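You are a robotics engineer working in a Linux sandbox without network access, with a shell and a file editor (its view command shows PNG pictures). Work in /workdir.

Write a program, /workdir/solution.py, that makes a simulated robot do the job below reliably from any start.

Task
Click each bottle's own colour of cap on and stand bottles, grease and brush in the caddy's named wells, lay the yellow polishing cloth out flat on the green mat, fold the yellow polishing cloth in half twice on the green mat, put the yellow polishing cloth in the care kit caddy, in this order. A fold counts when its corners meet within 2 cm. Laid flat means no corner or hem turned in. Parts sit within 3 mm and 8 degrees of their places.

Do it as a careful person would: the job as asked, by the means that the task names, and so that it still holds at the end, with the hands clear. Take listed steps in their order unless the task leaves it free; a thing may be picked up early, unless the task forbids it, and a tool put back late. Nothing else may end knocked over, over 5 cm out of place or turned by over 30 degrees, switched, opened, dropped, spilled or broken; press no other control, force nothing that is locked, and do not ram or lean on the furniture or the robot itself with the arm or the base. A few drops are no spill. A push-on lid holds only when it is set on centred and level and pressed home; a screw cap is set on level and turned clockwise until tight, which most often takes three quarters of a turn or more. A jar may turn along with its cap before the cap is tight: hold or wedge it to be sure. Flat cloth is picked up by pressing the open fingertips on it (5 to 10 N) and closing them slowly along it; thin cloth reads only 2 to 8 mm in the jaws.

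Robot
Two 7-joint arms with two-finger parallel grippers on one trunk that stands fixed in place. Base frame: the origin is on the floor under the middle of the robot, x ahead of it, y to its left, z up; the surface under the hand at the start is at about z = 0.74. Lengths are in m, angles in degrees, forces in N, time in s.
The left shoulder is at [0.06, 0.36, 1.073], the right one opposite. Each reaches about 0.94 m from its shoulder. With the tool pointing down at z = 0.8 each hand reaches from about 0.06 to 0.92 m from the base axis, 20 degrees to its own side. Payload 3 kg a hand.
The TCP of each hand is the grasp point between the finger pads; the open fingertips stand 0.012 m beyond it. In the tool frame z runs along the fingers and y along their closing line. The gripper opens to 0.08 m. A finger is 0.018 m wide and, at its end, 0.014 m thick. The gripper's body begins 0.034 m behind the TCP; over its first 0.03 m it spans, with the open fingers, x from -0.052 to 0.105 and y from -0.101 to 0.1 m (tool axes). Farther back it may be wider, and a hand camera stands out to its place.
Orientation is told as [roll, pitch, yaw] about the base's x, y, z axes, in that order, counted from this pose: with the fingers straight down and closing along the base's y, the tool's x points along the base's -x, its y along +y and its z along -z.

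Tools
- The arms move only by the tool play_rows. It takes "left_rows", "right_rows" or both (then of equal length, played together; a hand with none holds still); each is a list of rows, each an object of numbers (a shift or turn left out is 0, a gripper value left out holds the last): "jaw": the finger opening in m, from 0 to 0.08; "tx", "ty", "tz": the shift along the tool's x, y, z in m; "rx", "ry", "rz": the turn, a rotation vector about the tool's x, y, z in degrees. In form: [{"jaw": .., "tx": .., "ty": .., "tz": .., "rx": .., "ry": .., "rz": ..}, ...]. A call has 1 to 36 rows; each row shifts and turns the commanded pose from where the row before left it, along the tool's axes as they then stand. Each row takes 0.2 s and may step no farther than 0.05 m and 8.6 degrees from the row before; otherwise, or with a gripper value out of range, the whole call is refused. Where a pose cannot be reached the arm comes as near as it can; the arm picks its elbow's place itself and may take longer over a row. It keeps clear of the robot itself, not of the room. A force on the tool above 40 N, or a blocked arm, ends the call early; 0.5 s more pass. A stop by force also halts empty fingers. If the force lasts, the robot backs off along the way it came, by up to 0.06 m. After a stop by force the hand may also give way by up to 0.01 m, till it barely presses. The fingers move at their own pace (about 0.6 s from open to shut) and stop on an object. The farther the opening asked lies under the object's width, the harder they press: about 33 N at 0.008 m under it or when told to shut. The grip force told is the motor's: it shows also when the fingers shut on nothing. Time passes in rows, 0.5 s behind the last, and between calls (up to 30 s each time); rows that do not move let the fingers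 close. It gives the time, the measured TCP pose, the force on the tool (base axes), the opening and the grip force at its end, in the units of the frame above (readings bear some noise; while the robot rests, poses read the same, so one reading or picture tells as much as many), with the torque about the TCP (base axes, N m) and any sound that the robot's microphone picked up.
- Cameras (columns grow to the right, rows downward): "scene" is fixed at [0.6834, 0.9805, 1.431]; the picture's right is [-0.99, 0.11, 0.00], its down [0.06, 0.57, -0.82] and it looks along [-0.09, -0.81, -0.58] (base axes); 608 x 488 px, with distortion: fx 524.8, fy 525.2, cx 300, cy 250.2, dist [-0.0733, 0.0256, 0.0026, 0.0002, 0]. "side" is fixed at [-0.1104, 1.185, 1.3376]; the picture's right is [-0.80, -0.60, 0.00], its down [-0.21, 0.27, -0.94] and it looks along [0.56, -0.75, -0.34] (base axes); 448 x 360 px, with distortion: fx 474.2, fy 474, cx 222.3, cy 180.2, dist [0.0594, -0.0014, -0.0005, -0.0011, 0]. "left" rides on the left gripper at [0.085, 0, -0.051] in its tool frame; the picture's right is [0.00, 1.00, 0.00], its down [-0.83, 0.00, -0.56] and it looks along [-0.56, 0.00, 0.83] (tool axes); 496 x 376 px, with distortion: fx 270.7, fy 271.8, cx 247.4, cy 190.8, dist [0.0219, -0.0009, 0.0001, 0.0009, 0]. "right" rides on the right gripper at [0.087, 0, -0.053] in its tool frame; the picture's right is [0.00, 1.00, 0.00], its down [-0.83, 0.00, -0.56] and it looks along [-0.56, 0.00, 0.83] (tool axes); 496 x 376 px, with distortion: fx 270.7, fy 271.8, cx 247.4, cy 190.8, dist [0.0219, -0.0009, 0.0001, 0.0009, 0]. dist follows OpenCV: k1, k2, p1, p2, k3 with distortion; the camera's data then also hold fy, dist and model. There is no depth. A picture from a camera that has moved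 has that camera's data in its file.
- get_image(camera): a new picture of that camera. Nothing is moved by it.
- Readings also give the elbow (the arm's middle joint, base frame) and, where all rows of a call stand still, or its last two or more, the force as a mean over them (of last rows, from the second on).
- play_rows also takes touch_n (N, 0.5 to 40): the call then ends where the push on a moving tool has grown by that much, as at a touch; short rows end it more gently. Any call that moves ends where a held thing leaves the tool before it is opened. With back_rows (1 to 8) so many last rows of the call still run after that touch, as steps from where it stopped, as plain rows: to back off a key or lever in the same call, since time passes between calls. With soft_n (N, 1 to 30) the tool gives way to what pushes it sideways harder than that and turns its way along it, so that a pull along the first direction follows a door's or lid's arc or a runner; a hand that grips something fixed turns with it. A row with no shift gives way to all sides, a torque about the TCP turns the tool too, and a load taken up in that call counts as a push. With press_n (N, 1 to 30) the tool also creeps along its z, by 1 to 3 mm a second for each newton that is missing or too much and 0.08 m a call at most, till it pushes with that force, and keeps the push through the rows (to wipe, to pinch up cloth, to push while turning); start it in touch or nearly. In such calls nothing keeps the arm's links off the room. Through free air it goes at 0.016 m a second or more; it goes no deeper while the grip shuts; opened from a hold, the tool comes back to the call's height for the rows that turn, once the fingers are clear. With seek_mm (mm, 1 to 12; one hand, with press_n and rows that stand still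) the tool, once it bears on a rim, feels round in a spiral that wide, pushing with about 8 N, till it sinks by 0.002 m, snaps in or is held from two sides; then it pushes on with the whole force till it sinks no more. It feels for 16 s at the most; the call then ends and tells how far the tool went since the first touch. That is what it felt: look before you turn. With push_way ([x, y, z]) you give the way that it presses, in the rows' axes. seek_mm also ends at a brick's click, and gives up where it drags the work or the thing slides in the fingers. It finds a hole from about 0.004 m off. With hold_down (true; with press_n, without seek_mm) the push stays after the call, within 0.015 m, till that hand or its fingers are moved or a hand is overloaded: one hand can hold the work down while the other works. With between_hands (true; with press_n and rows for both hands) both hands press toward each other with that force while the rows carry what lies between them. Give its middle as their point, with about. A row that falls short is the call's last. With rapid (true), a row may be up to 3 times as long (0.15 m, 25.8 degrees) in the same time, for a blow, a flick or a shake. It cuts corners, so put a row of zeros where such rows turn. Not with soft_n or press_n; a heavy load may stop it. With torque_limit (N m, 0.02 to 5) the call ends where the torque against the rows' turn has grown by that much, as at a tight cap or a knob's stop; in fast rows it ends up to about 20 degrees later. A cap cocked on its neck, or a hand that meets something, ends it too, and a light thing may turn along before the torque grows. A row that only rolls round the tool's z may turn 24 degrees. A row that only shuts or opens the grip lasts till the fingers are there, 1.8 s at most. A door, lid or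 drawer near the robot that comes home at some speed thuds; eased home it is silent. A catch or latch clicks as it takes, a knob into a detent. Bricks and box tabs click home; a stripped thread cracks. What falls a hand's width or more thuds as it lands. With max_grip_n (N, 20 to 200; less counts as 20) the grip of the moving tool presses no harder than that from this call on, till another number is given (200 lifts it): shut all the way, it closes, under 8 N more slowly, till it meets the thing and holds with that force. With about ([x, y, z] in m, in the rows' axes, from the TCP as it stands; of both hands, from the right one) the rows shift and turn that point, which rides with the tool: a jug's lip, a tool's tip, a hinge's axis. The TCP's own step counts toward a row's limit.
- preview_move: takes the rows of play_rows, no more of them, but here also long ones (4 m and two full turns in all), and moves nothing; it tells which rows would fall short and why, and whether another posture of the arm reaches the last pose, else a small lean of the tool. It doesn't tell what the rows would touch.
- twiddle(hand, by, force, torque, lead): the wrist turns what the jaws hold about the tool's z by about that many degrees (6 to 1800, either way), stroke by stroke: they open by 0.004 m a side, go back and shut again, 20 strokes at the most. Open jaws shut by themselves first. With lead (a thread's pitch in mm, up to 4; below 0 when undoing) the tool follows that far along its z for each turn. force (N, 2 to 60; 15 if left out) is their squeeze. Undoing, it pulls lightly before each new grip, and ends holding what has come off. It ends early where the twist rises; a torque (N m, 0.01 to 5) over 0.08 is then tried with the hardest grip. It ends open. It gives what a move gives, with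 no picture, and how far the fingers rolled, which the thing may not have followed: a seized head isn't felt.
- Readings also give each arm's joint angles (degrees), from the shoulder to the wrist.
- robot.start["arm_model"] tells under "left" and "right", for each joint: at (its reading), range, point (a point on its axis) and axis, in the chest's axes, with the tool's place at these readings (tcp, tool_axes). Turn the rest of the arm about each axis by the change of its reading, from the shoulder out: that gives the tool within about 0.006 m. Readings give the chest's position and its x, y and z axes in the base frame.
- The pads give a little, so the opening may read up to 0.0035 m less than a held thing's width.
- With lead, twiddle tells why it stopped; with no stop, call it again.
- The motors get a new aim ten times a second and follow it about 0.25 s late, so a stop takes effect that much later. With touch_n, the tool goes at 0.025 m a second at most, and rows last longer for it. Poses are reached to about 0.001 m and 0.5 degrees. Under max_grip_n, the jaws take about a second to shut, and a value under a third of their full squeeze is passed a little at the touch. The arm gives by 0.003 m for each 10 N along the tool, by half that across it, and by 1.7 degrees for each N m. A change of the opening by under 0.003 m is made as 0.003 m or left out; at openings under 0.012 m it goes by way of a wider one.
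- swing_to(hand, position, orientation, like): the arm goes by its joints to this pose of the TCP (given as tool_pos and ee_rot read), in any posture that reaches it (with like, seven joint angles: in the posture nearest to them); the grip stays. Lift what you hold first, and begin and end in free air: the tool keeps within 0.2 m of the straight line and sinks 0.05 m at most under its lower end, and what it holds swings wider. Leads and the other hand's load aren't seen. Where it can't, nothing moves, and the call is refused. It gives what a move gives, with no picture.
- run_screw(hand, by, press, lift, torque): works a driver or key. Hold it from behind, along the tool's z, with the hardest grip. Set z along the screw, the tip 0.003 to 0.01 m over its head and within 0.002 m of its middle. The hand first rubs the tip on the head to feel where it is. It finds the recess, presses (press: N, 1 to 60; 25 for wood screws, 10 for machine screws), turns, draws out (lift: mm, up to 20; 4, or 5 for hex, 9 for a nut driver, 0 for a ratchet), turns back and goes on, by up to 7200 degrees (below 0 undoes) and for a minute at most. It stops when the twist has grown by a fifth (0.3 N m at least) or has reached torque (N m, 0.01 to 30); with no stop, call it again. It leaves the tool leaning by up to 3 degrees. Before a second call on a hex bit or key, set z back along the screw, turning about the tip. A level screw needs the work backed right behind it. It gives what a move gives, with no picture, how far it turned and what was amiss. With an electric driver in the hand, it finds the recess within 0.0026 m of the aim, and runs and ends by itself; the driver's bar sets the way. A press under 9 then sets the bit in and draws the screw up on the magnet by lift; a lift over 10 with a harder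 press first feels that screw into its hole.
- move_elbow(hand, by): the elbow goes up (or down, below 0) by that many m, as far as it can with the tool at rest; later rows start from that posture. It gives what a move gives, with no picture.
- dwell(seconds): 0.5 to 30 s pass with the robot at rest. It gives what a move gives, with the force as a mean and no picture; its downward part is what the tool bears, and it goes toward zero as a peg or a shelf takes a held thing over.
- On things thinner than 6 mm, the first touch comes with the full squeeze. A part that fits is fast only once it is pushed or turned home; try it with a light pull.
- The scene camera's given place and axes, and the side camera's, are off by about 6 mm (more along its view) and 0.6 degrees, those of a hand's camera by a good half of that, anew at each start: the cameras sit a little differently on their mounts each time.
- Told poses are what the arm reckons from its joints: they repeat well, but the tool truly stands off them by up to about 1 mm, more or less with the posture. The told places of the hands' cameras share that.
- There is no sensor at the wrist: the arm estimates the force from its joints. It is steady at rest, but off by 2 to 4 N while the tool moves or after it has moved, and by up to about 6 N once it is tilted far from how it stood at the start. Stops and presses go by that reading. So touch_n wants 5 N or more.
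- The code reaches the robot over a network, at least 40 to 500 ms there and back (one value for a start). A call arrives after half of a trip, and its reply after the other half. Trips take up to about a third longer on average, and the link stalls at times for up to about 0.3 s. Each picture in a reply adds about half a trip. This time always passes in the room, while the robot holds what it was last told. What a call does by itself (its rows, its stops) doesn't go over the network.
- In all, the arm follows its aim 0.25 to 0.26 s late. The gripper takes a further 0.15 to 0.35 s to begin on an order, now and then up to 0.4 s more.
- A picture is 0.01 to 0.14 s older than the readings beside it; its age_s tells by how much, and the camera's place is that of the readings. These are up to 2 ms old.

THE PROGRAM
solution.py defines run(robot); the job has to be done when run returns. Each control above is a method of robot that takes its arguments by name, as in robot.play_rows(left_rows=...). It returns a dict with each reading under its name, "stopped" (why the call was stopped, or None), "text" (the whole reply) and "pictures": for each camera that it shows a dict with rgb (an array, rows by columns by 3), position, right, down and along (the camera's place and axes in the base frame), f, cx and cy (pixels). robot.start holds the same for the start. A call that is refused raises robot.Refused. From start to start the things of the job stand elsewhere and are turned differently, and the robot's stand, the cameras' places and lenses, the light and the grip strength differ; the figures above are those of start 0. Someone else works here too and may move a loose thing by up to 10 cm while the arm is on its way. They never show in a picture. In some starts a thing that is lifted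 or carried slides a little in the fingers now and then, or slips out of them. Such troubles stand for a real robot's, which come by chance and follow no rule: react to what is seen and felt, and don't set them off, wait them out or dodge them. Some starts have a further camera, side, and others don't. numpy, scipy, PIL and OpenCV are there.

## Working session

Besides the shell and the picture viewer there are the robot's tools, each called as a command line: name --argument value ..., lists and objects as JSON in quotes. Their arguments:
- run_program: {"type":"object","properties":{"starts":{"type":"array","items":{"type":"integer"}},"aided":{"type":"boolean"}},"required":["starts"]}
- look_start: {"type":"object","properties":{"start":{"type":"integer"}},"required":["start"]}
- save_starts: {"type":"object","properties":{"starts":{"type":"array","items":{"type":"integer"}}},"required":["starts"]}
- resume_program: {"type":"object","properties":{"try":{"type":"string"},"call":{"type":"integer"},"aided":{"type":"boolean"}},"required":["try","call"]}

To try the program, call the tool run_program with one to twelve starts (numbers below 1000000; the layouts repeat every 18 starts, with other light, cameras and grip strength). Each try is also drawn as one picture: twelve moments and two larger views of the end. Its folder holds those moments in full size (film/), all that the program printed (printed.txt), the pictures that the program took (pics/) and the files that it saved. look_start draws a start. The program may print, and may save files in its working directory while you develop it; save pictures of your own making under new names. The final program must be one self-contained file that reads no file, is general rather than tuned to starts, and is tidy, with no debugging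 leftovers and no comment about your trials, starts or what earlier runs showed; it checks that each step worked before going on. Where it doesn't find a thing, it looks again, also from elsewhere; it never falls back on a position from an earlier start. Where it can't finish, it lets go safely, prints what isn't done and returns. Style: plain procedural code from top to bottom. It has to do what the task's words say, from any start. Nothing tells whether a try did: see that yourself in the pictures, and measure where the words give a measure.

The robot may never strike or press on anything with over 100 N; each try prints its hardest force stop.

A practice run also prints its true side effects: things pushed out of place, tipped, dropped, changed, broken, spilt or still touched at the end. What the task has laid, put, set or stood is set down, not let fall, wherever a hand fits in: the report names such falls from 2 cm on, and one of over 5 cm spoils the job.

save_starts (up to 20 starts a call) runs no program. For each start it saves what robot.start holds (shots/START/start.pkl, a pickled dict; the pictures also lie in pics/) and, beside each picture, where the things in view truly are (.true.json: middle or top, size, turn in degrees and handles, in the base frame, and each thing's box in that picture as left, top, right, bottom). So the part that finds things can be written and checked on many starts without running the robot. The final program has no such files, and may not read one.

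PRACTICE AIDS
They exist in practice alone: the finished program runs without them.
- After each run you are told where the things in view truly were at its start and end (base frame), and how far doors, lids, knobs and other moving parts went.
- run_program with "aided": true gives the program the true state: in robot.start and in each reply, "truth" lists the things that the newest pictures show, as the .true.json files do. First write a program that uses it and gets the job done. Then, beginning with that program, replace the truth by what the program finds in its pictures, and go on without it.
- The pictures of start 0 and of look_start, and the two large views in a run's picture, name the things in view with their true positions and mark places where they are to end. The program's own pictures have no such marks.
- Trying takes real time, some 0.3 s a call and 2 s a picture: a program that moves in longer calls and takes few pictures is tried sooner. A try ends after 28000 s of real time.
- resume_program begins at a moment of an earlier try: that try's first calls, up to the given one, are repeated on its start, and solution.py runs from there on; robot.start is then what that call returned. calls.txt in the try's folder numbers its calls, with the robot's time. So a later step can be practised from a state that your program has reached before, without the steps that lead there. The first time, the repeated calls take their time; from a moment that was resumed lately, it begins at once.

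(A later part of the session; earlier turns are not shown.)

View /workdir/v/scenes0.png

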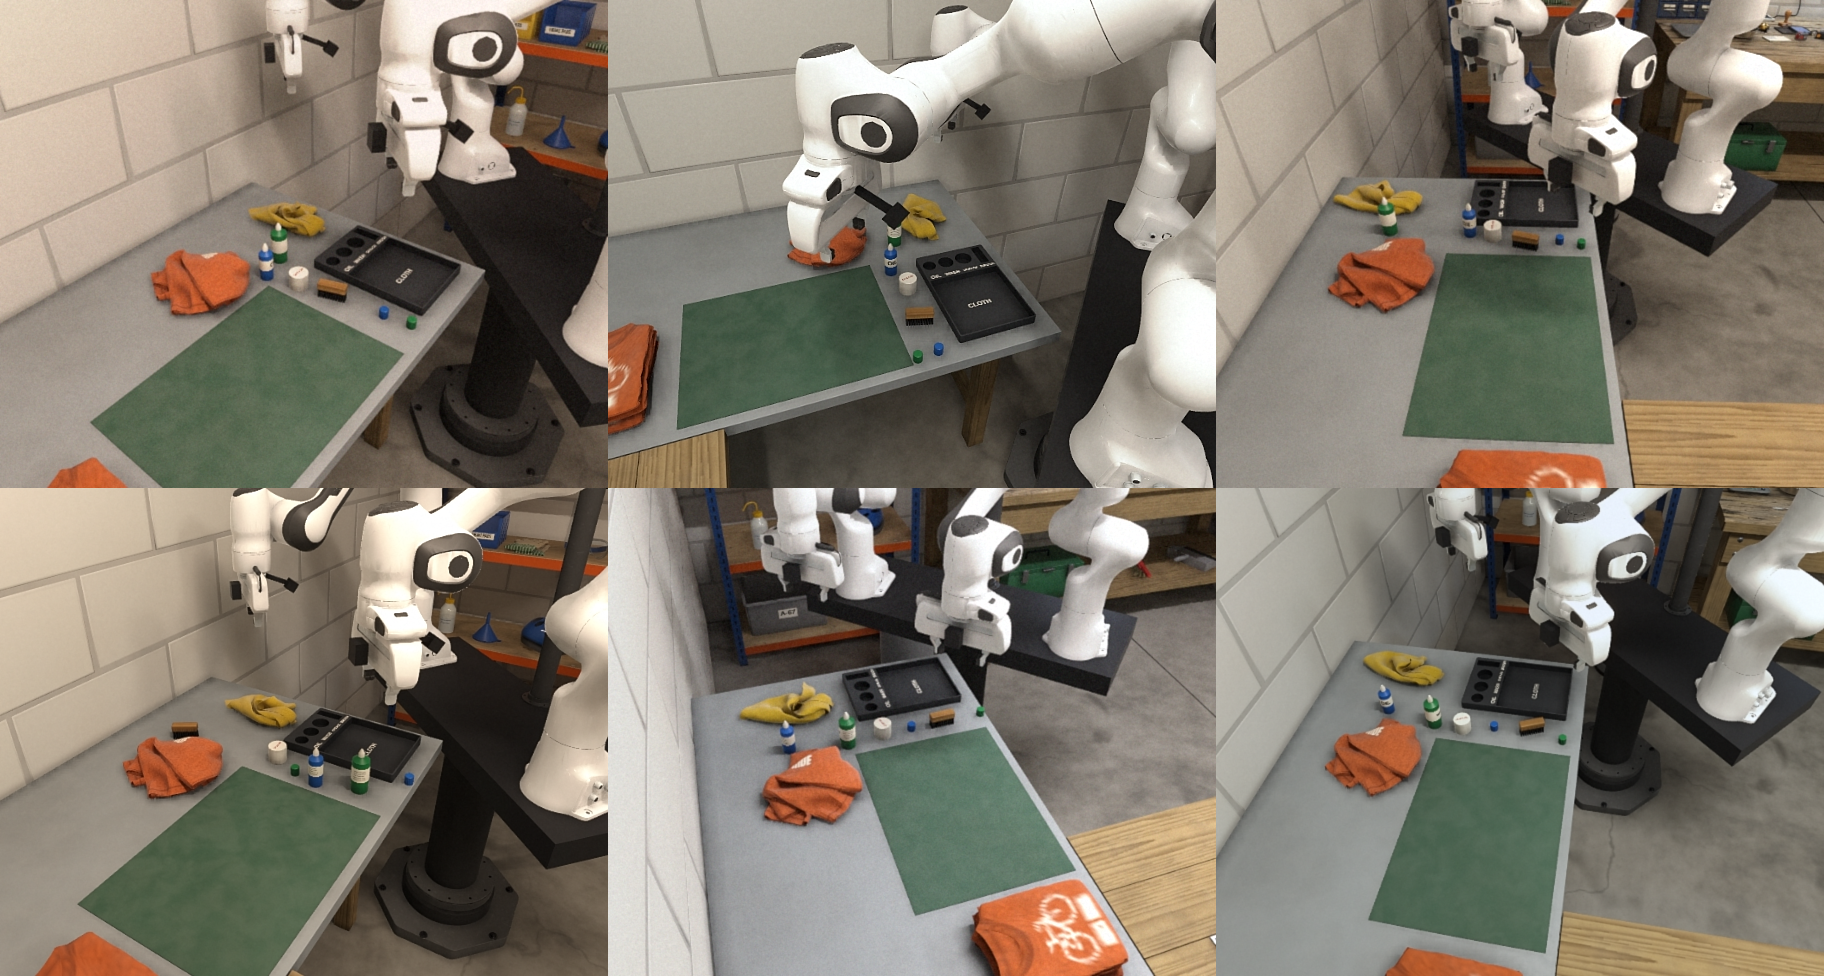

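View /workdir/v/scenes1.png

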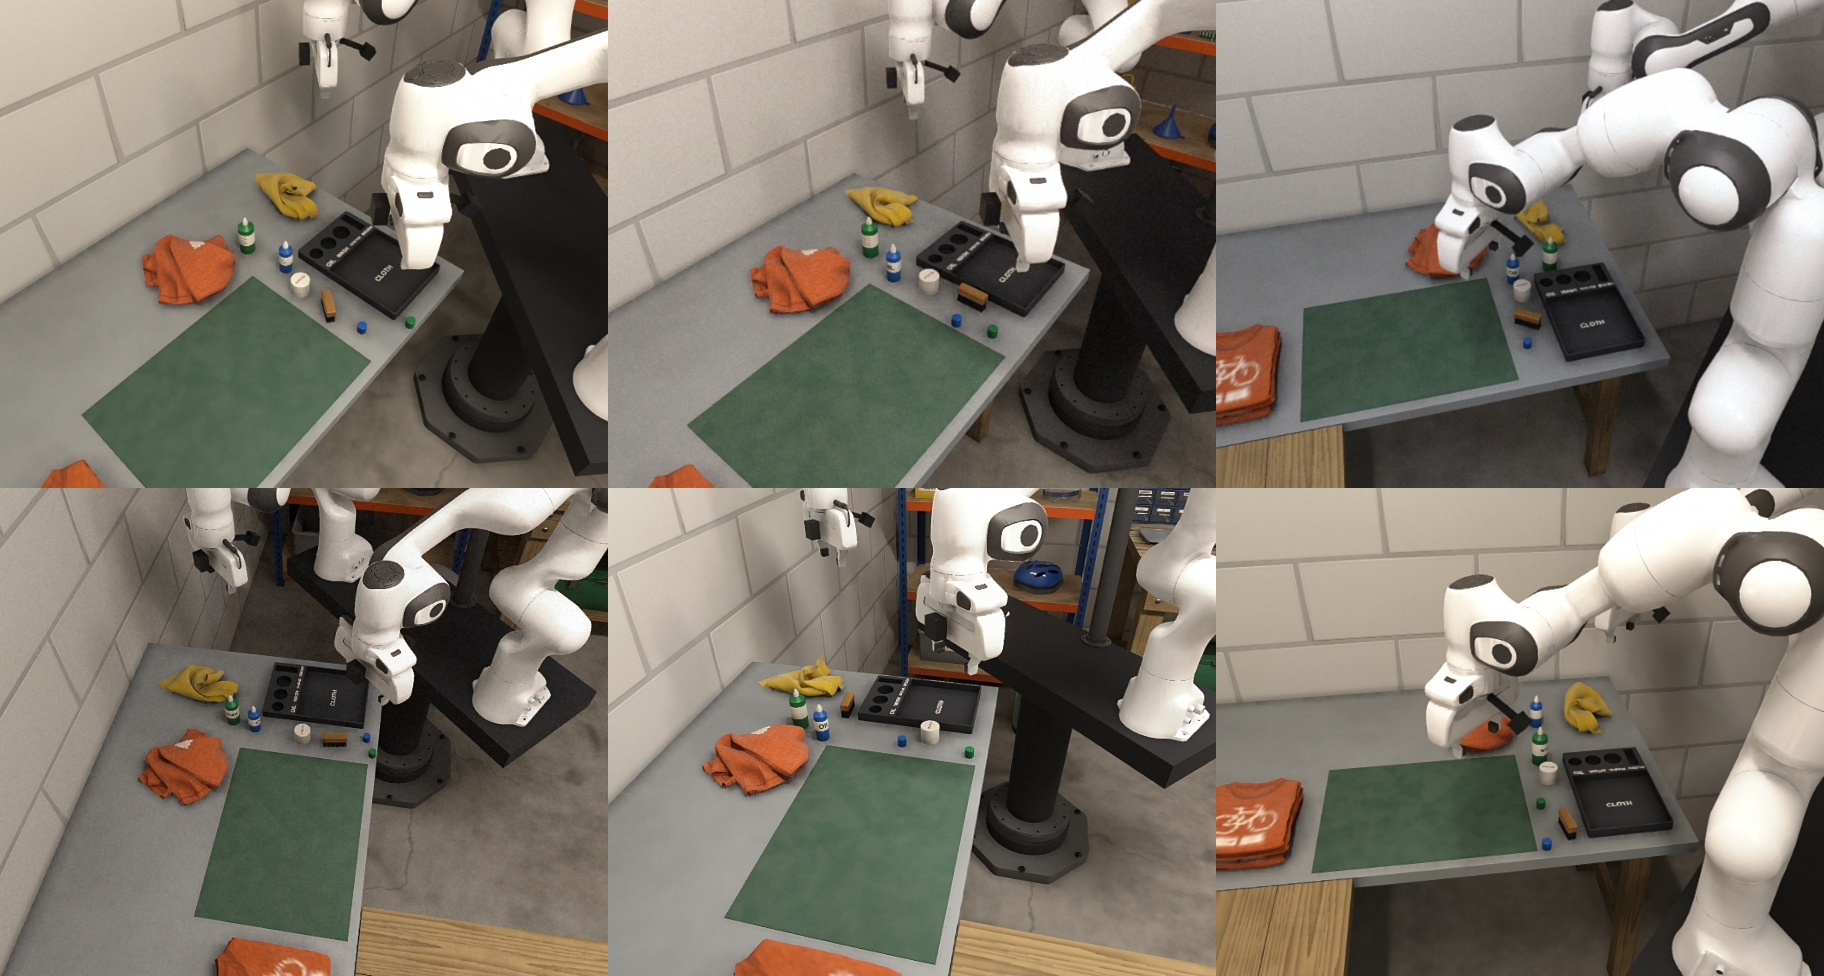

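View /workdir/v/scenes2.png

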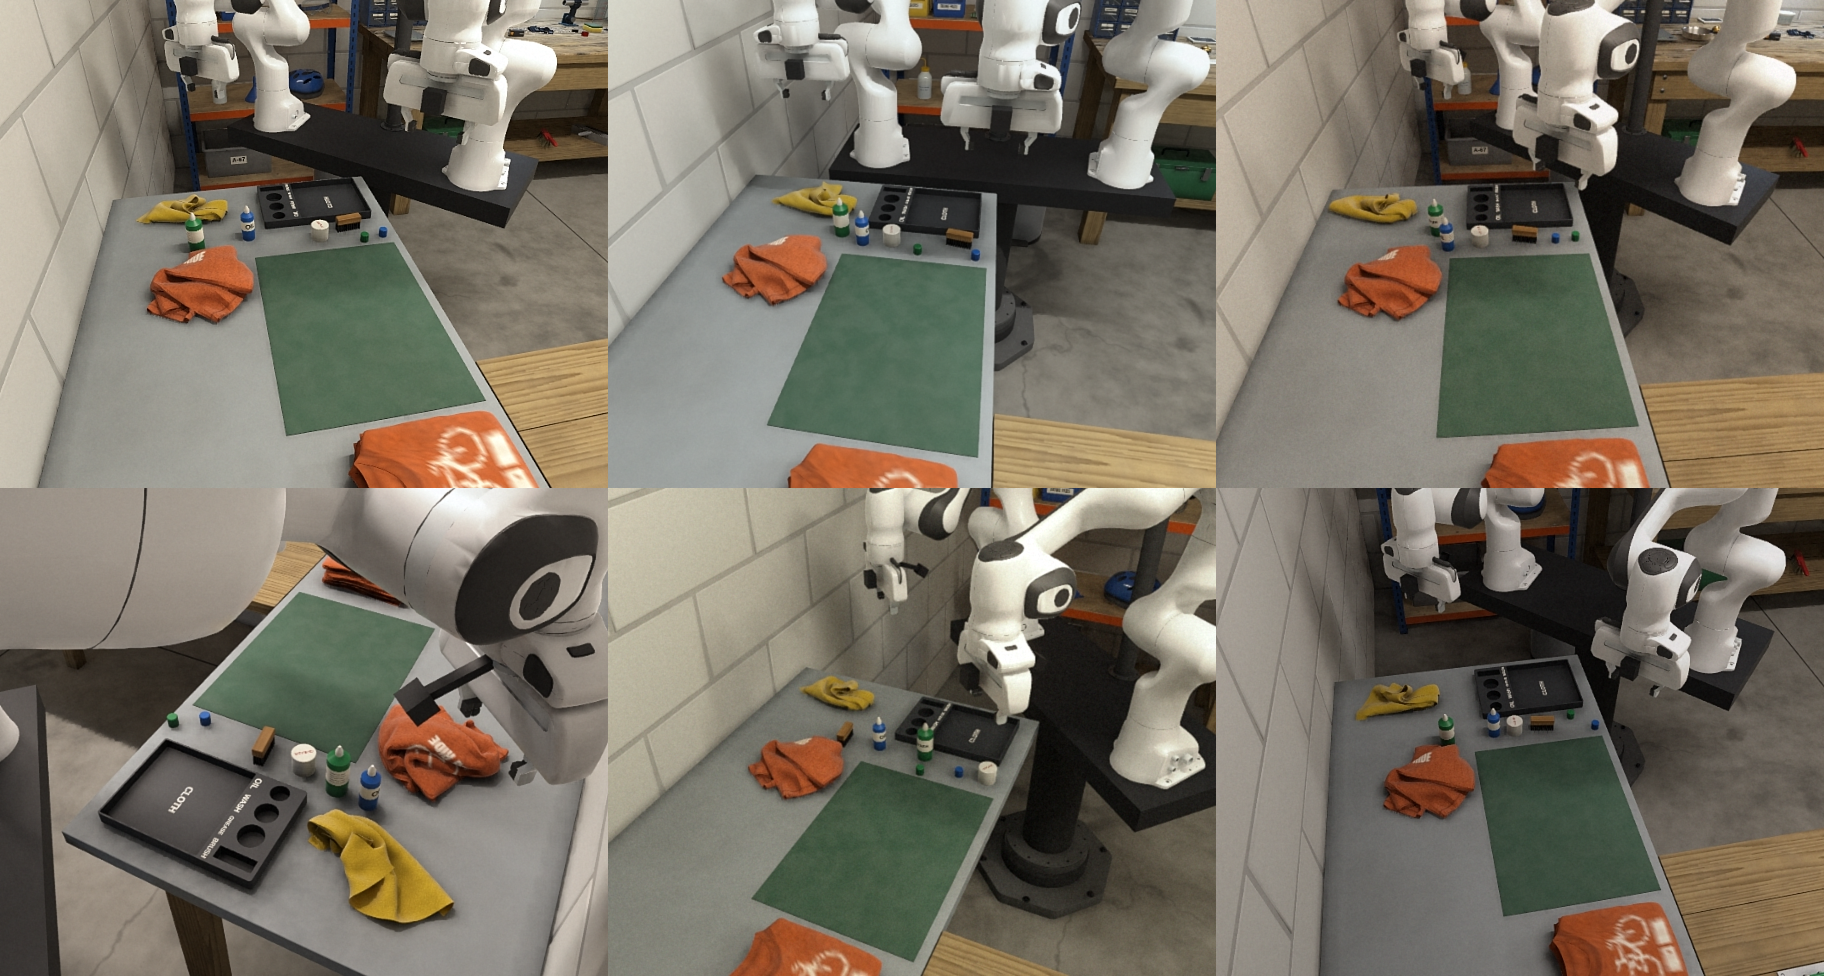

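```bash
cd /workdir; cat > solution.py <<'EOF'
import numpy as np, time, pickle
from scipy.spatial.transform import Rotation as Rot
R0=np.diag([-1.,1,-1])
def ori(r,p,y): return Rot.from_euler('xyz',[r,p,y],degrees=True).as_matrix()@R0
S={}
def pose(h): return np.array(S[h+'_tool_pos']),ori(*S[h+'_ee_rot'])
def rows_to(p0,Ra,p1,Rb,step=0.04,ang=8):
    rv=Rot.from_matrix(Ra.T@Rb).as_rotvec()
    n=max(1,int(np.ceil(max(np.linalg.norm(p1-p0)/step,np.degrees(np.linalg.norm(rv))/ang))))
    rows=[];R=Ra
    for i in range(n):
        d=R.T@(p1-p0)/n; r=np.degrees(rv)/n
        rows.append(dict(tx=d[0],ty=d[1],tz=d[2],rx=r[0],ry=r[1],rz=r[2]))
        R=R@Rot.from_rotvec(rv/n).as_matrix()
    return [{k:float(v) for k,v in r.items()} for r in rows]
def run(robot):
    S.update(robot.start)
    print(dir(robot))
    print(robot.start.get('truth'))
    def go(h,p,R):
        p0,Ra=pose(h)
        t=time.time()
        r=robot.play_rows(**{h+'_rows':rows_to(p0,Ra,np.array(p),R)})
        S.update(r); print('go',p,time.time()-t,list(r.keys()),list(r['pictures'])); print(r['text'])
    def pic(c):
        t=time.time()
        r=robot.get_image(camera=c); print('pic',time.time()-t,list(r.keys())); print(r['text'])
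    go('right',[0.45,-0.35,1.1],ori(0,0,0))
    go('left',[0.42,0.07,0.98],ori(0,34,0))
    pic('left')
    go('left',[0.47,0.03,0.86],ori(0,25,0))
    pic('left')
    go('left',[0.62,0.06,0.88],ori(0,0,0))
    pic('left')
    go('left',[0.44,0.25,0.88],ori(0,0,0))
    go('left',[0.44,0.25,0.79],ori(0,0,0))
    pic('left')
    p0,Ra=pose('left')
    r=robot.preview_move(left_rows=[dict(tx=-0.6)]); print(r)
    r=robot.preview_move(left_rows=[dict(tx=-0.2)]); print(r)
    pic('scene');pic('side')
EOF
```

```text
(no output)
```

run_program --starts '[0]' --aided true

```text
start 0: the program ran to its end; ended at 13 s after 14 calls; force stops 0; side effects: none; picture: runs/002_start0/film.png
truly, at the start (base frame, m): oil bottle middle [0.67, 0.079, 0.784], turned -101.0 degrees; wash bottle middle [0.637, 0.018, 0.789], turned -35.0 degrees; grease tub middle [0.605, 0.12, 0.759], turned -133.0 degrees; chain brush middle [0.541, 0.165, 0.758], turned -118.0 degrees; bottle cap middle [0.451, 0.236, 0.75], turned 122.0 degrees; bottle cap middle [0.406, 0.271, 0.75], turned 111.0 degrees; yellow polishing cloth middle [0.589, -0.128, 0.756], its own corners [[0.588, -0.158, 0.741], [0.513, -0.096, 0.741], [0.575, -0.187, 0.772], [0.7, -0.217, 0.741]], 27% lying open; green mat top [0.709, 0.38, 0.742], turned 135.0 degrees; care kit caddy top [0.377, 0.121, 0.744], turned -135.0 degrees; care kit caddy middle [0.408, 0.09, 0.751], turned -135.0 degrees
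truly, at the end (base frame, m): oil bottle middle [0.67, 0.079, 0.784], turned -101.0 degrees; wash bottle middle [0.637, 0.018, 0.789], turned -35.0 degrees; grease tub middle [0.605, 0.12, 0.759], turned -133.0 degrees; chain brush middle [0.541, 0.165, 0.758], turned -118.0 degrees; bottle cap middle [0.451, 0.236, 0.75], turned 122.0 degrees; bottle cap middle [0.406, 0.271, 0.75], turned 111.0 degrees; yellow polishing cloth middle [0.589, -0.128, 0.756], its own corners [[0.588, -0.158, 0.741], [0.513, -0.096, 0.741], [0.575, -0.187, 0.772], [0.7, -0.217, 0.741]], 27% lying open; green mat top [0.709, 0.38, 0.742], turned 135.0 degrees; care kit caddy top [0.377, 0.121, 0.744], turned -135.0 degrees; care kit caddy middle [0.408, 0.09, 0.751], turned -135.0 degrees; orange t-shirt middle [0.799, 0.089, 0.762], its own corners (two of the hem, then the upper outer ends) [[0.818, 0.141, 0.743], [0.8, 0.082, 0.742], [0.732, 0.11, 0.741], [0.911, 0.039, 0.741]], the middle of its top edge [0.792, 0.032, 0.742], 22% lying open
-135.0, 'tilt': 0, 'foot_top_z': [0.74, 0.762]}, {'name': 'orange t-shirt', 'centre': [0.799, 0.089, 0.762], 'corners': [[0.746, -0.008, 0.75], [0.921, 0.046, 0.745], [0.865, 0.18, 0.755], [0.729, 0.154, 0.757]], 'top_z': 0.805, 'own_corners': [[0.818, 0.141, 0.743], [0.8, 0.082, 0.742], [0.732, 0.11, 0.741], [0.911, 0.039, 0.741]], 'lies_open': 0.22, 'neck': [0.792, 0.032, 0.742]}], 'pictures': {}}
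{'stopped': None, 'text': 'every row is in reach', 'every row is in reach': '', 'truth': [{'name': 'oil bottle', 'centre': [0.67, 0.079, 0.784], 'size': [0.029, 0.029, 0.088], 'yaw': -101.0, 'tilt': 0, 'foot_top_z': [0.74, 0.828]}, {'name': 'wash bottle', 'centre': [0.637, 0.018, 0.789], 'size': [0.035, 0.035, 0.098], 'yaw': -35.0, 'tilt': 0, 'foot_top_z': [0.74, 0.838]}, {'name': 'grease tub', 'centre': [0.605, 0.12, 0.759], 'size': [0.04, 0.04, 0.038], 'yaw': -133.0, 'tilt': 0, 'foot_top_z': [0.74, 0.778]}, {'name': 'chain brush', 'centre': [0.541, 0.165, 0.758], 'size': [0.02, 0.06, 0.036], 'yaw': -118.0, 'tilt': 0, 'foot_top_z': [0.74, 0.776]}, {'name': 'bottle cap', 'centre': [0.451, 0.236, 0.75], 'size': [0.019, 0.019, 0.02], 'yaw': 122.0, 'tilt': 0, 'foot_top_z': [0.74, 0.76]}, {'name': 'bottle cap', 'centre': [0.406, 0.271, 0.75], 'size': [0.019, 0.019, 0.02], 'yaw': 111.0, 'tilt': 0, 'foot_top_z': [0.74, 0.76]}, {'name': 'yellow polishing cloth', 'centre': [0.589, -0.128, 0.756], 'corners': [[0.513, -0.096, 0.741], [0.606, -0.228, 0.746], [0.7, -0.217, 0.741], [0.56, -0.057, 0.753]], 'top_z': 0.791, 'own_corners': [[0.588, -0.158, 0.741], [0.513, -0.096, 0.741], [0.575, -0.187, 0.772], [0.7, -0.217, 0.741]], 'lies_open': 0.27}, {'name': 'green mat', 'top': [0.709, 0.38, 0.742], 'size': [0.325, 0.44], 'yaw': 135.0}, {'name': 'care kit caddy', 'top': [0.377, 0.121, 0.744], 'size': [0.17, 0.17], 'yaw': -135.0}, {'name': 'care kit caddy', 'centre': [0.408, 0.09, 0.751], 'size': [0.18, 0.268, 0.022], 'yaw': -135.0, 'tilt': 0, 'foot_top_z': [0.74, 0.762]}, {'name': 'orange t-shirt', 'centre': [0.799, 0.089, 0.762], 'corners': [[0.746, -0.008, 0.75], [0.921, 0.046, 0.745], [0.865, 0.18, 0.755], [0.729, 0.154, 0.757]], 'top_z': 0.805, 'own_corners': [[0.818, 0.141, 0.743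], [0.8, 0.082, 0.742], [0.732, 0.11, 0.741], [0.911, 0.039, 0.741]], 'lies_open': 0.22, 'neck': [0.792, 0.032, 0.742]}], 'pictures': {}}
pic 1.695610523223877 ['stopped', 'text', 'taken', 'truth', 'pictures']
taken
pic 0.9628298282623291 ['stopped', 'text', 'taken', 'truth', 'pictures']
taken
```

```bash
cd /workdir; ls -R runs/002_start0; cut -c1-400 runs/002_start0/printed.txt | head -70;  tail -n 6 runs/002_start0/printed.txt | cut -c1-700; cat runs/002_start0/calls.txt | cut -c1-200
```

```text
runs/002_start0:
calls.txt
film
film.png
pics
printed.txt
solution.py

runs/002_start0/film:
00_0s.png
01_0s.png
02_6s.png
03_6s.png
04_6s.png
05_13s.png
06_13s.png
07_13s.png
08_13s.png
09_13s.png
10_13s.png
11_13s.png

runs/002_start0/pics:
000_left.json
000_left.png
000_right.json
000_right.png
000_scene.json
000_scene.png
000_side.json
000_side.png
003_left.json
003_left.png
006_left.json
006_left.png
008_left.json
008_left.png
012_left.json
012_left.png
015_scene.json
015_scene.png
016_side.json
016_side.png
['Refused', '__class__', '__delattr__', '__dict__', '__dir__', '__doc__', '__eq__', '__firstlineno__', '__format__', '__ge__', '__getattr__', '__getattribute__', '__getstate__', '__gt__', '__hash__', '__init__', '__init_subclass__', '__le__', '__lt__', '__module__', '__ne__', '__new__', '__reduce__', '__reduce_ex__', '__repr__', '__setattr__', '__sizeof__', '__static_attributes__', '__str__', '__s
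[{'name': 'oil bottle', 'centre': [0.67, 0.079, 0.784], 'size': [0.029, 0.029, 0.088], 'yaw': -101.0, 'tilt': 0, 'foot_top_z': [0.74, 0.828]}, {'name': 'wash bottle', 'centre': [0.637, 0.018, 0.789], 'size': [0.035, 0.035, 0.098], 'yaw': -35.0, 'tilt': 0, 'foot_top_z': [0.74, 0.838]}, {'name': 'grease tub', 'centre': [0.605, 0.12, 0.759], 'size': [0.04, 0.04, 0.038], 'yaw': -133.0, 'tilt': 0, 'foo
go [0.45, -0.35, 1.1] 3.294459342956543 ['stopped', 'text', 't', 'left_tool_pos', 'left_ee_rot', 'left_force', 'left_ft_torque', 'left_width', 'left_grip_force', 'left_joint angles', 'left_elbow', 'right_tool_pos', 'right_ee_rot', 'right_force', 'right_ft_torque', 'right_width', 'right_grip_force', 'right_joint angles', 'right_elbow', "right joints allow a turn about the tool's z of", 'chest posit
t: 2.5
left_tool_pos: [0.454, 0.253, 1.061]
left_ee_rot: [0.0, 0.0, 0.0]
left_force: [-2.3, -1.8, 0.5]
left_ft_torque: [0.15, -0.27, 0.06]
left_width: 0.08
left_grip_force: 0.0
left_joint angles: [6.2, -24.0, 8.5, 144.7, 4.0, 59.0, 11.9]
left_elbow: [0.0049, 0.354, 1.3952]
right_tool_pos: [0.4499, -0.3496, 1.1001]
right_ee_rot: [0.0, 0.0, 0.0]
right_force: [-0.1, -1.9, -2.0]
right_ft_torque: [0.21, 0.11, 0.04]
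right_width: 0.08
right_grip_force: 0.2
right_joint angles: [7.2, -29.3, -5.1, 143.3, -2.7, 65.9, 3.9]
right_elbow: [-0.021, -0.3779, 1.389]
right joints allow a turn about the tool's z of: [170.0, -270.0]
chest position: [0.0, -0.0, 1.0732]
chest axes: [[1.0, 0.0, 0.0], [0.0, 1.0, 0.0], [0.0, 0.0, 1.0]]
go [0.42, 0.07, 0.98] 2.612179756164551 ['stopped', 'text', 't', 'left_tool_pos', 'left_ee_rot', 'left_force', 'left_ft_torque', 'left_width', 'left_grip_force', 'left_joint angles', 'left_elbow', 'right_tool_pos', 'right_ee_rot', 'right_force', 'right_ft_torque', 'right_width', 'right_grip_force', 'right_joint angles', 'right_elbow', "left joints allow a turn about the tool's z of", 'chest positi
t: 4.3
left_tool_pos: [0.4197, 0.0698, 0.9804]
left_ee_rot: [0.3, 34.0, 0.2]
left_force: [-1.7, 0.6, -0.4]
left_ft_torque: [0.15, -0.39, -0.09]
left_width: 0.08
left_grip_force: 0.0
left_joint angles: [14.7, 9.3, 17.7, 119.9, 14.9, 80.9, 26.8]
left_elbow: [0.1779, 0.303, 1.372]
right_tool_pos: [0.4508, -0.3487, 1.1006]
right_ee_rot: [0.0, 0.0, 0.0]
right_force: [-1.8, -0.6, -0.5]
right_ft_torque: [0.05, -0.16, 0.05]
right_width: 0.08
right_grip_force: 0.1
right_joint angles: [7.3, -29.1, -5.1, 143.2, -2.7, 65.9, 4.0]
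right_elbow: [-0.0198, -0.378, 1.389]
left joints allow a turn about the tool's z of: [240.0, -90.0]
chest position: [-0.0002, 0.0002, 1.0732]
chest axes: [[1.0, 0.0, 0.0002], [0.0, 1.0, -0.0002], [-0.0002, 0.0002, 1.0]]
pic 1.4388763904571533 ['stopped', 'text', 'taken', 'truth', 'pictures']
taken
go [0.47, 0.03, 0.86] 1.9489538669586182 ['stopped', 'text', 't', 'left_tool_pos', 'left_ee_rot', 'left_force', 'left_ft_torque', 'left_width', 'left_grip_force', 'left_joint angles', 'left_elbow', 'right_tool_pos', 'right_ee_rot', 'right_force', 'right_ft_torque', 'right_width', 'right_grip_force', 'right_joint angles', 'right_elbow', "left joints allow a turn about the tool's z of", 'chest posit
t: 5.9
left_tool_pos: [0.4704, 0.0297, 0.86]
left_ee_rot: [-0.3, 25.3, -0.4]
left_force: [-1.1, -1.0, 1.3]
left_ft_torque: [0.2, -0.39, -0.25]
left_width: 0.08
left_grip_force: 0.0
left_joint angles: [18.8, 26.1, 16.6, 115.4, 8.2, 60.6, 29.4]
left_elbow: [0.2512, 0.2701, 1.3219]
right_tool_pos: [0.4508, -0.3488, 1.1006]
right_ee_rot: [0.0, 0.0, 0.0]
right_force: [-2.1, -0.8, 0.5]
right_ft_torque: [0.09, -0.15, 0.0]
right_width: 0.08
right_grip_force: 0.0
right_joint angles: [7.3, -29.1, -5.1, 143.1, -2.7, 65.9, 4.0]
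right_elbow: [-0.0198, -0.378, 1.389]
left joints allow a turn about the tool's z of: [280.0, -100.0]
chest position: [-0.0002, 0.0001, 1.0732]
chest axes: [[1.0, 0.0, 0.0002], [0.0, 1.0, -0.0001], [-0.0002, 0.0001, 1.0]]
pic 1.9866228103637695 ['stopped', 'text', 'taken', 'truth', 'pictures']
taken
go [0.62, 0.06, 0.88] 2.507634162902832 ['stopped', 'text', 't', 'left_tool_pos', 'left_ee_rot', 'left_force', 'left_ft_torque', 'left_width', 'left_grip_force', 'left_joint angles', 'left_elbow', 'right_tool_pos', 'right_ee_rot', 'right_force', 'right_ft_torque', 'right_width', 'right_grip_force', 'right_joint angles', 'right_elbow', "left joints allow a turn about the tool's z of", 'chest positi
{'stopped': None, 'text': 'left hand would fall short: row 1 (row 1: the arm is stretched; short by 0.184 m and 0.0 degrees; no clear posture reaches the last pose from here)', 'left hand would fall short': 'row 1 (row 1: the arm is stretched; short by 0.184 m and 0.0 degrees; no clear posture reaches the last pose from here)', 'truth': [{'name': 'oil bottle', 'centre': [0.67, 0.079, 0.784], 'size': [0.029, 0.029, 0.088], 'yaw': -101.0, 'tilt': 0, 'foot_top_z': [0.74, 0.828]}, {'name': 'wash bottle', 'centre': [0.637, 0.018, 0.789], 'size': [0.035, 0.035, 0.098], 'yaw': -35.0, 'tilt': 0, 'foot_top_z': [0.74, 0.838]}, {'name': 'grease tub', 'centre': [0.605, 0.12, 0.759], 'size': [0.04, 0.04,
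{'stopped': None, 'text': 'every row is in reach', 'every row is in reach': '', 'truth': [{'name': 'oil bottle', 'centre': [0.67, 0.079, 0.784], 'size': [0.029, 0.029, 0.088], 'yaw': -101.0, 'tilt': 0, 'foot_top_z': [0.74, 0.828]}, {'name': 'wash bottle', 'centre': [0.637, 0.018, 0.789], 'size': [0.035, 0.035, 0.098], 'yaw': -35.0, 'tilt': 0, 'foot_top_z': [0.74, 0.838]}, {'name': 'grease tub', 'centre': [0.605, 0.12, 0.759], 'size': [0.04, 0.04, 0.038], 'yaw': -133.0, 'tilt': 0, 'foot_top_z': [0.74, 0.778]}, {'name': 'chain brush', 'centre': [0.541, 0.165, 0.758], 'size': [0.02, 0.06, 0.036], 'yaw': -118.0, 'tilt': 0, 'foot_top_z': [0.74, 0.776]}, {'name': 'bottle cap', 'centre': [0.451, 0.
pic 1.695610523223877 ['stopped', 'text', 'taken', 'truth', 'pictures']
taken
pic 0.9628298282623291 ['stopped', 'text', 'taken', 'truth', 'pictures']
taken
1 2.5 s play_rows
2 4.3 s play_rows
3 4.5 s get_image
4 5.9 s play_rows
5 6.0 s get_image
6 7.6 s play_rows
7 7.7 s get_image
8 10.5 s play_rows
9 12.7 s play_rows
10 12.8 s get_image
11 13.0 s preview_move
12 13.1 s preview_move
13 13.2 s get_image
14 13.4 s get_image
```

```bash
cd /workdir; cat > mont.py <<'EOF'
import sys
from PIL import Image, ImageDraw
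def mont(files,out,cols=2,scale=1.0):
    ims=[Image.open(f).convert('RGB') for f in files]
    w=int(max(i.width for i in ims)*scale);h=int(max(i.height for i in ims)*scale)
    rows=(len(ims)+cols-1)//cols
    W=Image.new('RGB',(w*cols,h*rows))
    for k,(i,f) in enumerate(zip(ims,files)):
        i=i.resize((int(i.width*scale),int(i.height*scale)),Image.LANCZOS)
        ImageDraw.Draw(i).text((3,3),f.split('/')[-1],fill=(255,0,255))
        W.paste(i,(w*(k%cols),h*(k//cols)))
    W.save(out)
if __name__=='__main__':
    mont(sys.argv[4:],sys.argv[1],int(sys.argv[2]),float(sys.argv[3]))
EOF
python3 mont.py v/a.png 2 1.8 runs/002_start0/pics/0{03,06,08,12}_left.png
```

```text
(no output)
```

View /workdir/v/a.png

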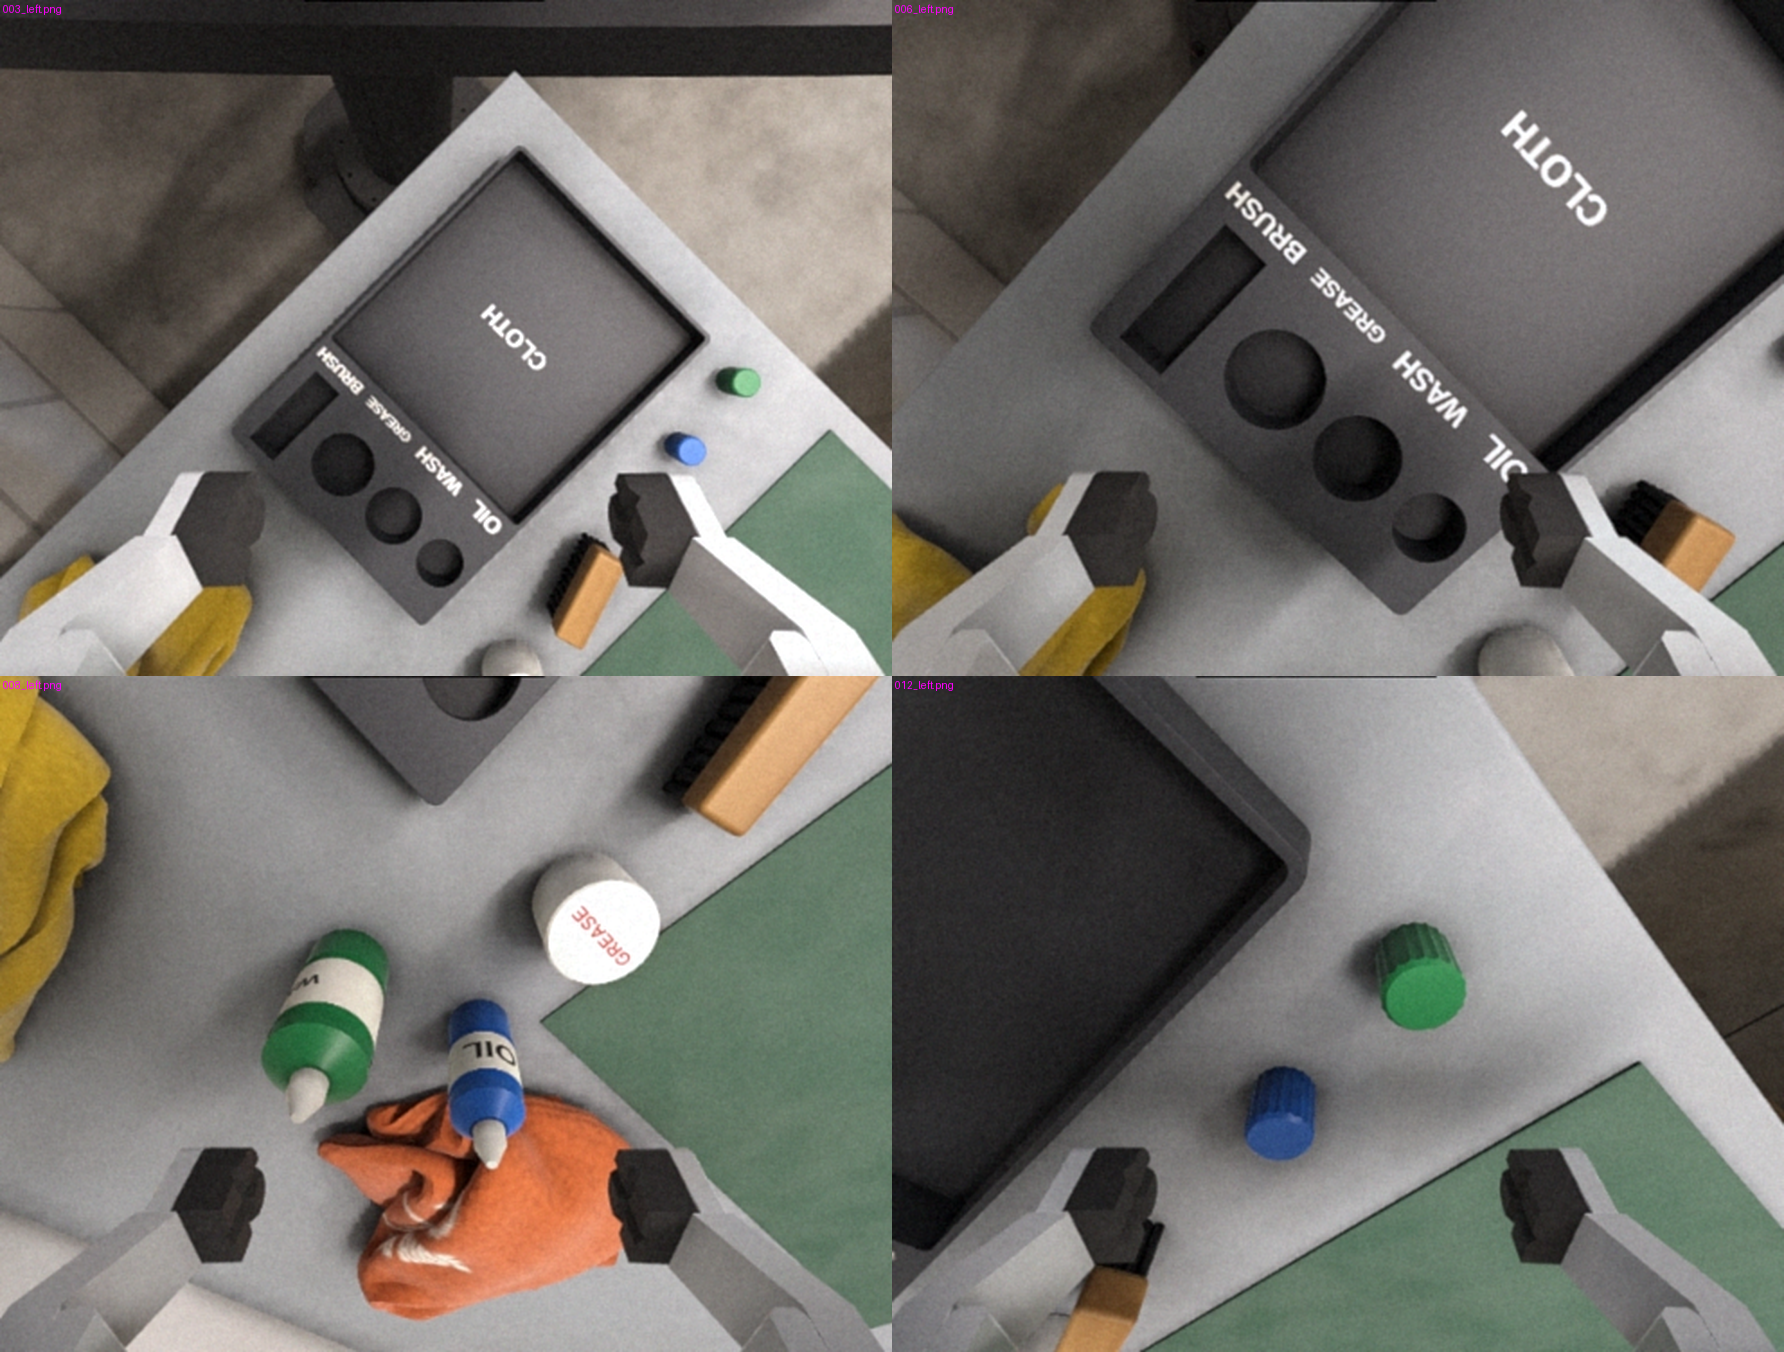

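View /workdir/runs/002_start0/film.png

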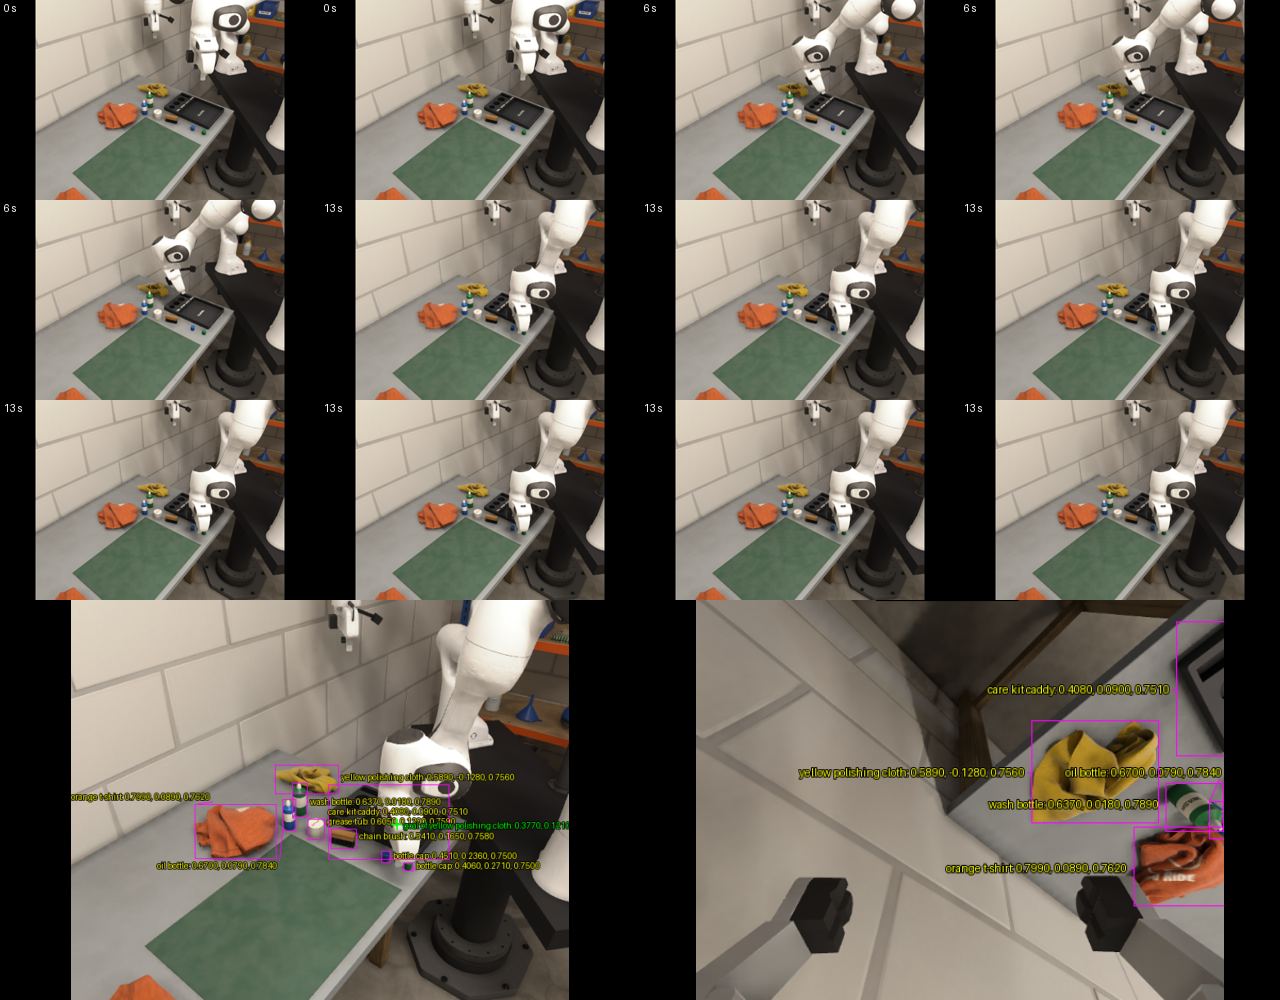

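```bash
cd /workdir; cat > lib0.py <<'EOF'
import numpy as np, time, pickle, cv2
from scipy.spatial.transform import Rotation as Rot
R0=np.diag([-1.,1,-1])
def rpy(a): return Rot.from_euler('xyz',a,degrees=True).as_matrix()@R0
def ori(yaw,lean=(0,0)):
    """lean: horizontal vector, the way the fingers point, length in degrees"""
    return Rot.from_rotvec(np.radians([lean[1],-lean[0],0])).as_matrix()@Rot.from_euler('z',yaw,degrees=True).as_matrix()@R0
S={}; CMD={}; LOG=[]
def init(r):
    global robot
    robot=r; S.update(r.start)
    for h in('left','right'):
        R=rpy(S[h+'_ee_rot']); z=R[:,2]; a=np.degrees(np.arccos(np.clip(-z[2],-1,1))); l=z[:2]/max(1e-9,np.linalg.norm(z[:2]))*a
        Y=ori(0,l).T@R
        yaw=-np.degrees(np.arctan2(Y[1,0],Y[0,0]))
        CMD[h]=np.r_[S[h+'_tool_pos'],yaw,l]
def pose(h): return np.array(S[h+'_tool_pos']),rpy(S[h+'_ee_rot'])
def P(p,yaw=0,lean=(0,0)): return np.r_[p,yaw,lean].astype(float)
def nsteps(a,b,step,ang):
    return max(1,int(np.ceil(max(np.linalg.norm(b[:3]-a[:3])/step,(abs(b[3]-a[3])+np.linalg.norm(b[4:]-a[4:]))/ang))))
def to_rows(p,R,pts):
    rows=[]
    for q in pts:
        R2=ori(q[3],q[4:]); d=R.T@(q[:3]-p); r=np.degrees(Rot.from_matrix(R.T@R2).as_rotvec())
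        rows.append({k:float(v) for k,v in zip(('tx','ty','tz','rx','ry','rz'),np.r_[d,r])}); p,R=q[:3],R2
    return rows
def play(paths,step=0.04,ang=7.5,jaw=None,hold=0,from_cmd=False,**kw):
    """paths: {hand:[waypoints]}"""
    cur={h:CMD[h].copy() for h in paths}; pts={h:[] for h in paths}
    for i in range(len(next(iter(paths.values())))):
        n=max(nsteps(cur[h],paths[h][i],step,ang) for h in paths)
        for h in paths:
            pts[h]+=[cur[h]+(paths[h][i]-cur[h])*(k+1)/n for k in range(n)]; cur[h]=paths[h][i]
    for h in paths: pts[h]+=[cur[h]]*hold
    N=len(pts[h])
    for s in range(0,N,36):
        a={}
        for h in paths:
            p,R=pose(h) if not from_cmd else (CMD[h][:3],ori(CMD[h][3],CMD[h][4:]))
            rows=to_rows(p,R,pts[h][s:s+36])
            j=jaw.get(h) if isinstance(jaw,dict) else jaw
            if j is not None: rows[0]['jaw']=float(j)
            a[h+'_rows']=rows; CMD[h]=pts[h][s:s+36][-1].copy()
        r=robot.play_rows(**a,**kw); S.update(r)
        if r['stopped']:
            print('STOP',r['stopped'])
            for h in paths: CMD[h][:3]=S[h+'_tool_pos']
            break
    return r
def go(h,*w,**kw): return play({h:list(w)},**kw)
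def jaw(h,w,n=1,**kw):
    r=robot.play_rows(**{h+'_rows':[dict(jaw=float(w))]+[{}]*(n-1)},**kw); S.update(r); return r
def dwell(s):
    r=robot.dwell(seconds=s); S.update(r); return r
def pic(c,tag=''):
    r=robot.get_image(camera=c); p=r['pictures'][c]
    if 'truth' in r: S['truth']=r['truth']
    LOG.append(dict(cam=c,tag=tag,pic=p,S={k:v for k,v in S.items() if k not in('pictures','text')}))
    return p
def truth(name,k=0): return [t for t in S['truth'] if t['name']==name][k]
def save(): pickle.dump(LOG,open('log.pkl','wb'))
def show(h): print(h,S[h+'_tool_pos'],S[h+'_ee_rot'],'F',S[h+'_force'],'w',S[h+'_width'],S[h+'_grip_force'],'q',S[h+'_joint angles'],'t',S['t'])
EOF
cat > e1.py <<'EOF'
def run(r):
    init(r)
    cad=[t for t in S['truth'] if t['name']=='care kit caddy' and 'centre' in t][0]
    c=np.array(cad['centre']); a=np.radians(cad['yaw']+180); u=np.array([np.cos(a),np.sin(a),0]); v=np.array([-u[1],u[0],0])
    def B(x,y,z): return np.r_[(c+u*x+v*y)[:2],z]
    go('right',P([0.35,-0.40,1.1]))
    for h in('left','right'):
        for yaw,tl,d in((0,34,0.30),(0,10,0.22),(90,20,0.22),(160,20,0.22),(-80,20,0.22)):
            y=np.radians(yaw); lean=-tl*np.array([np.cos(y),np.sin(y)]); R=ori(yaw,lean)
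            al=R@np.array([-0.56,0,0.83]); p=B(0,-0.065,0.762)-al*d-R@np.array([0.085,0,-0.051])
            print('target',p.round(4),yaw,lean)
            go(h,P(p,yaw,lean)); show(h); dwell(0.5); show(h); pic(h,'cal'); dwell(1); show(h)
        go(h,P([0.35,0.4 if h=='left' else -0.4,1.1]));show(h)
    for i in range(4):
        rr=robot.play_rows(left_rows=[{}]); S.update(rr); show('left')
    for i in range(6):
        rr=robot.play_rows(left_rows=[dict(tx=0.0005)]); S.update(rr); show('left')
    pic('scene'); pic('side')
    save()
EOF
cat lib0.py e1.py > solution.py
```

```text
(no output)
```

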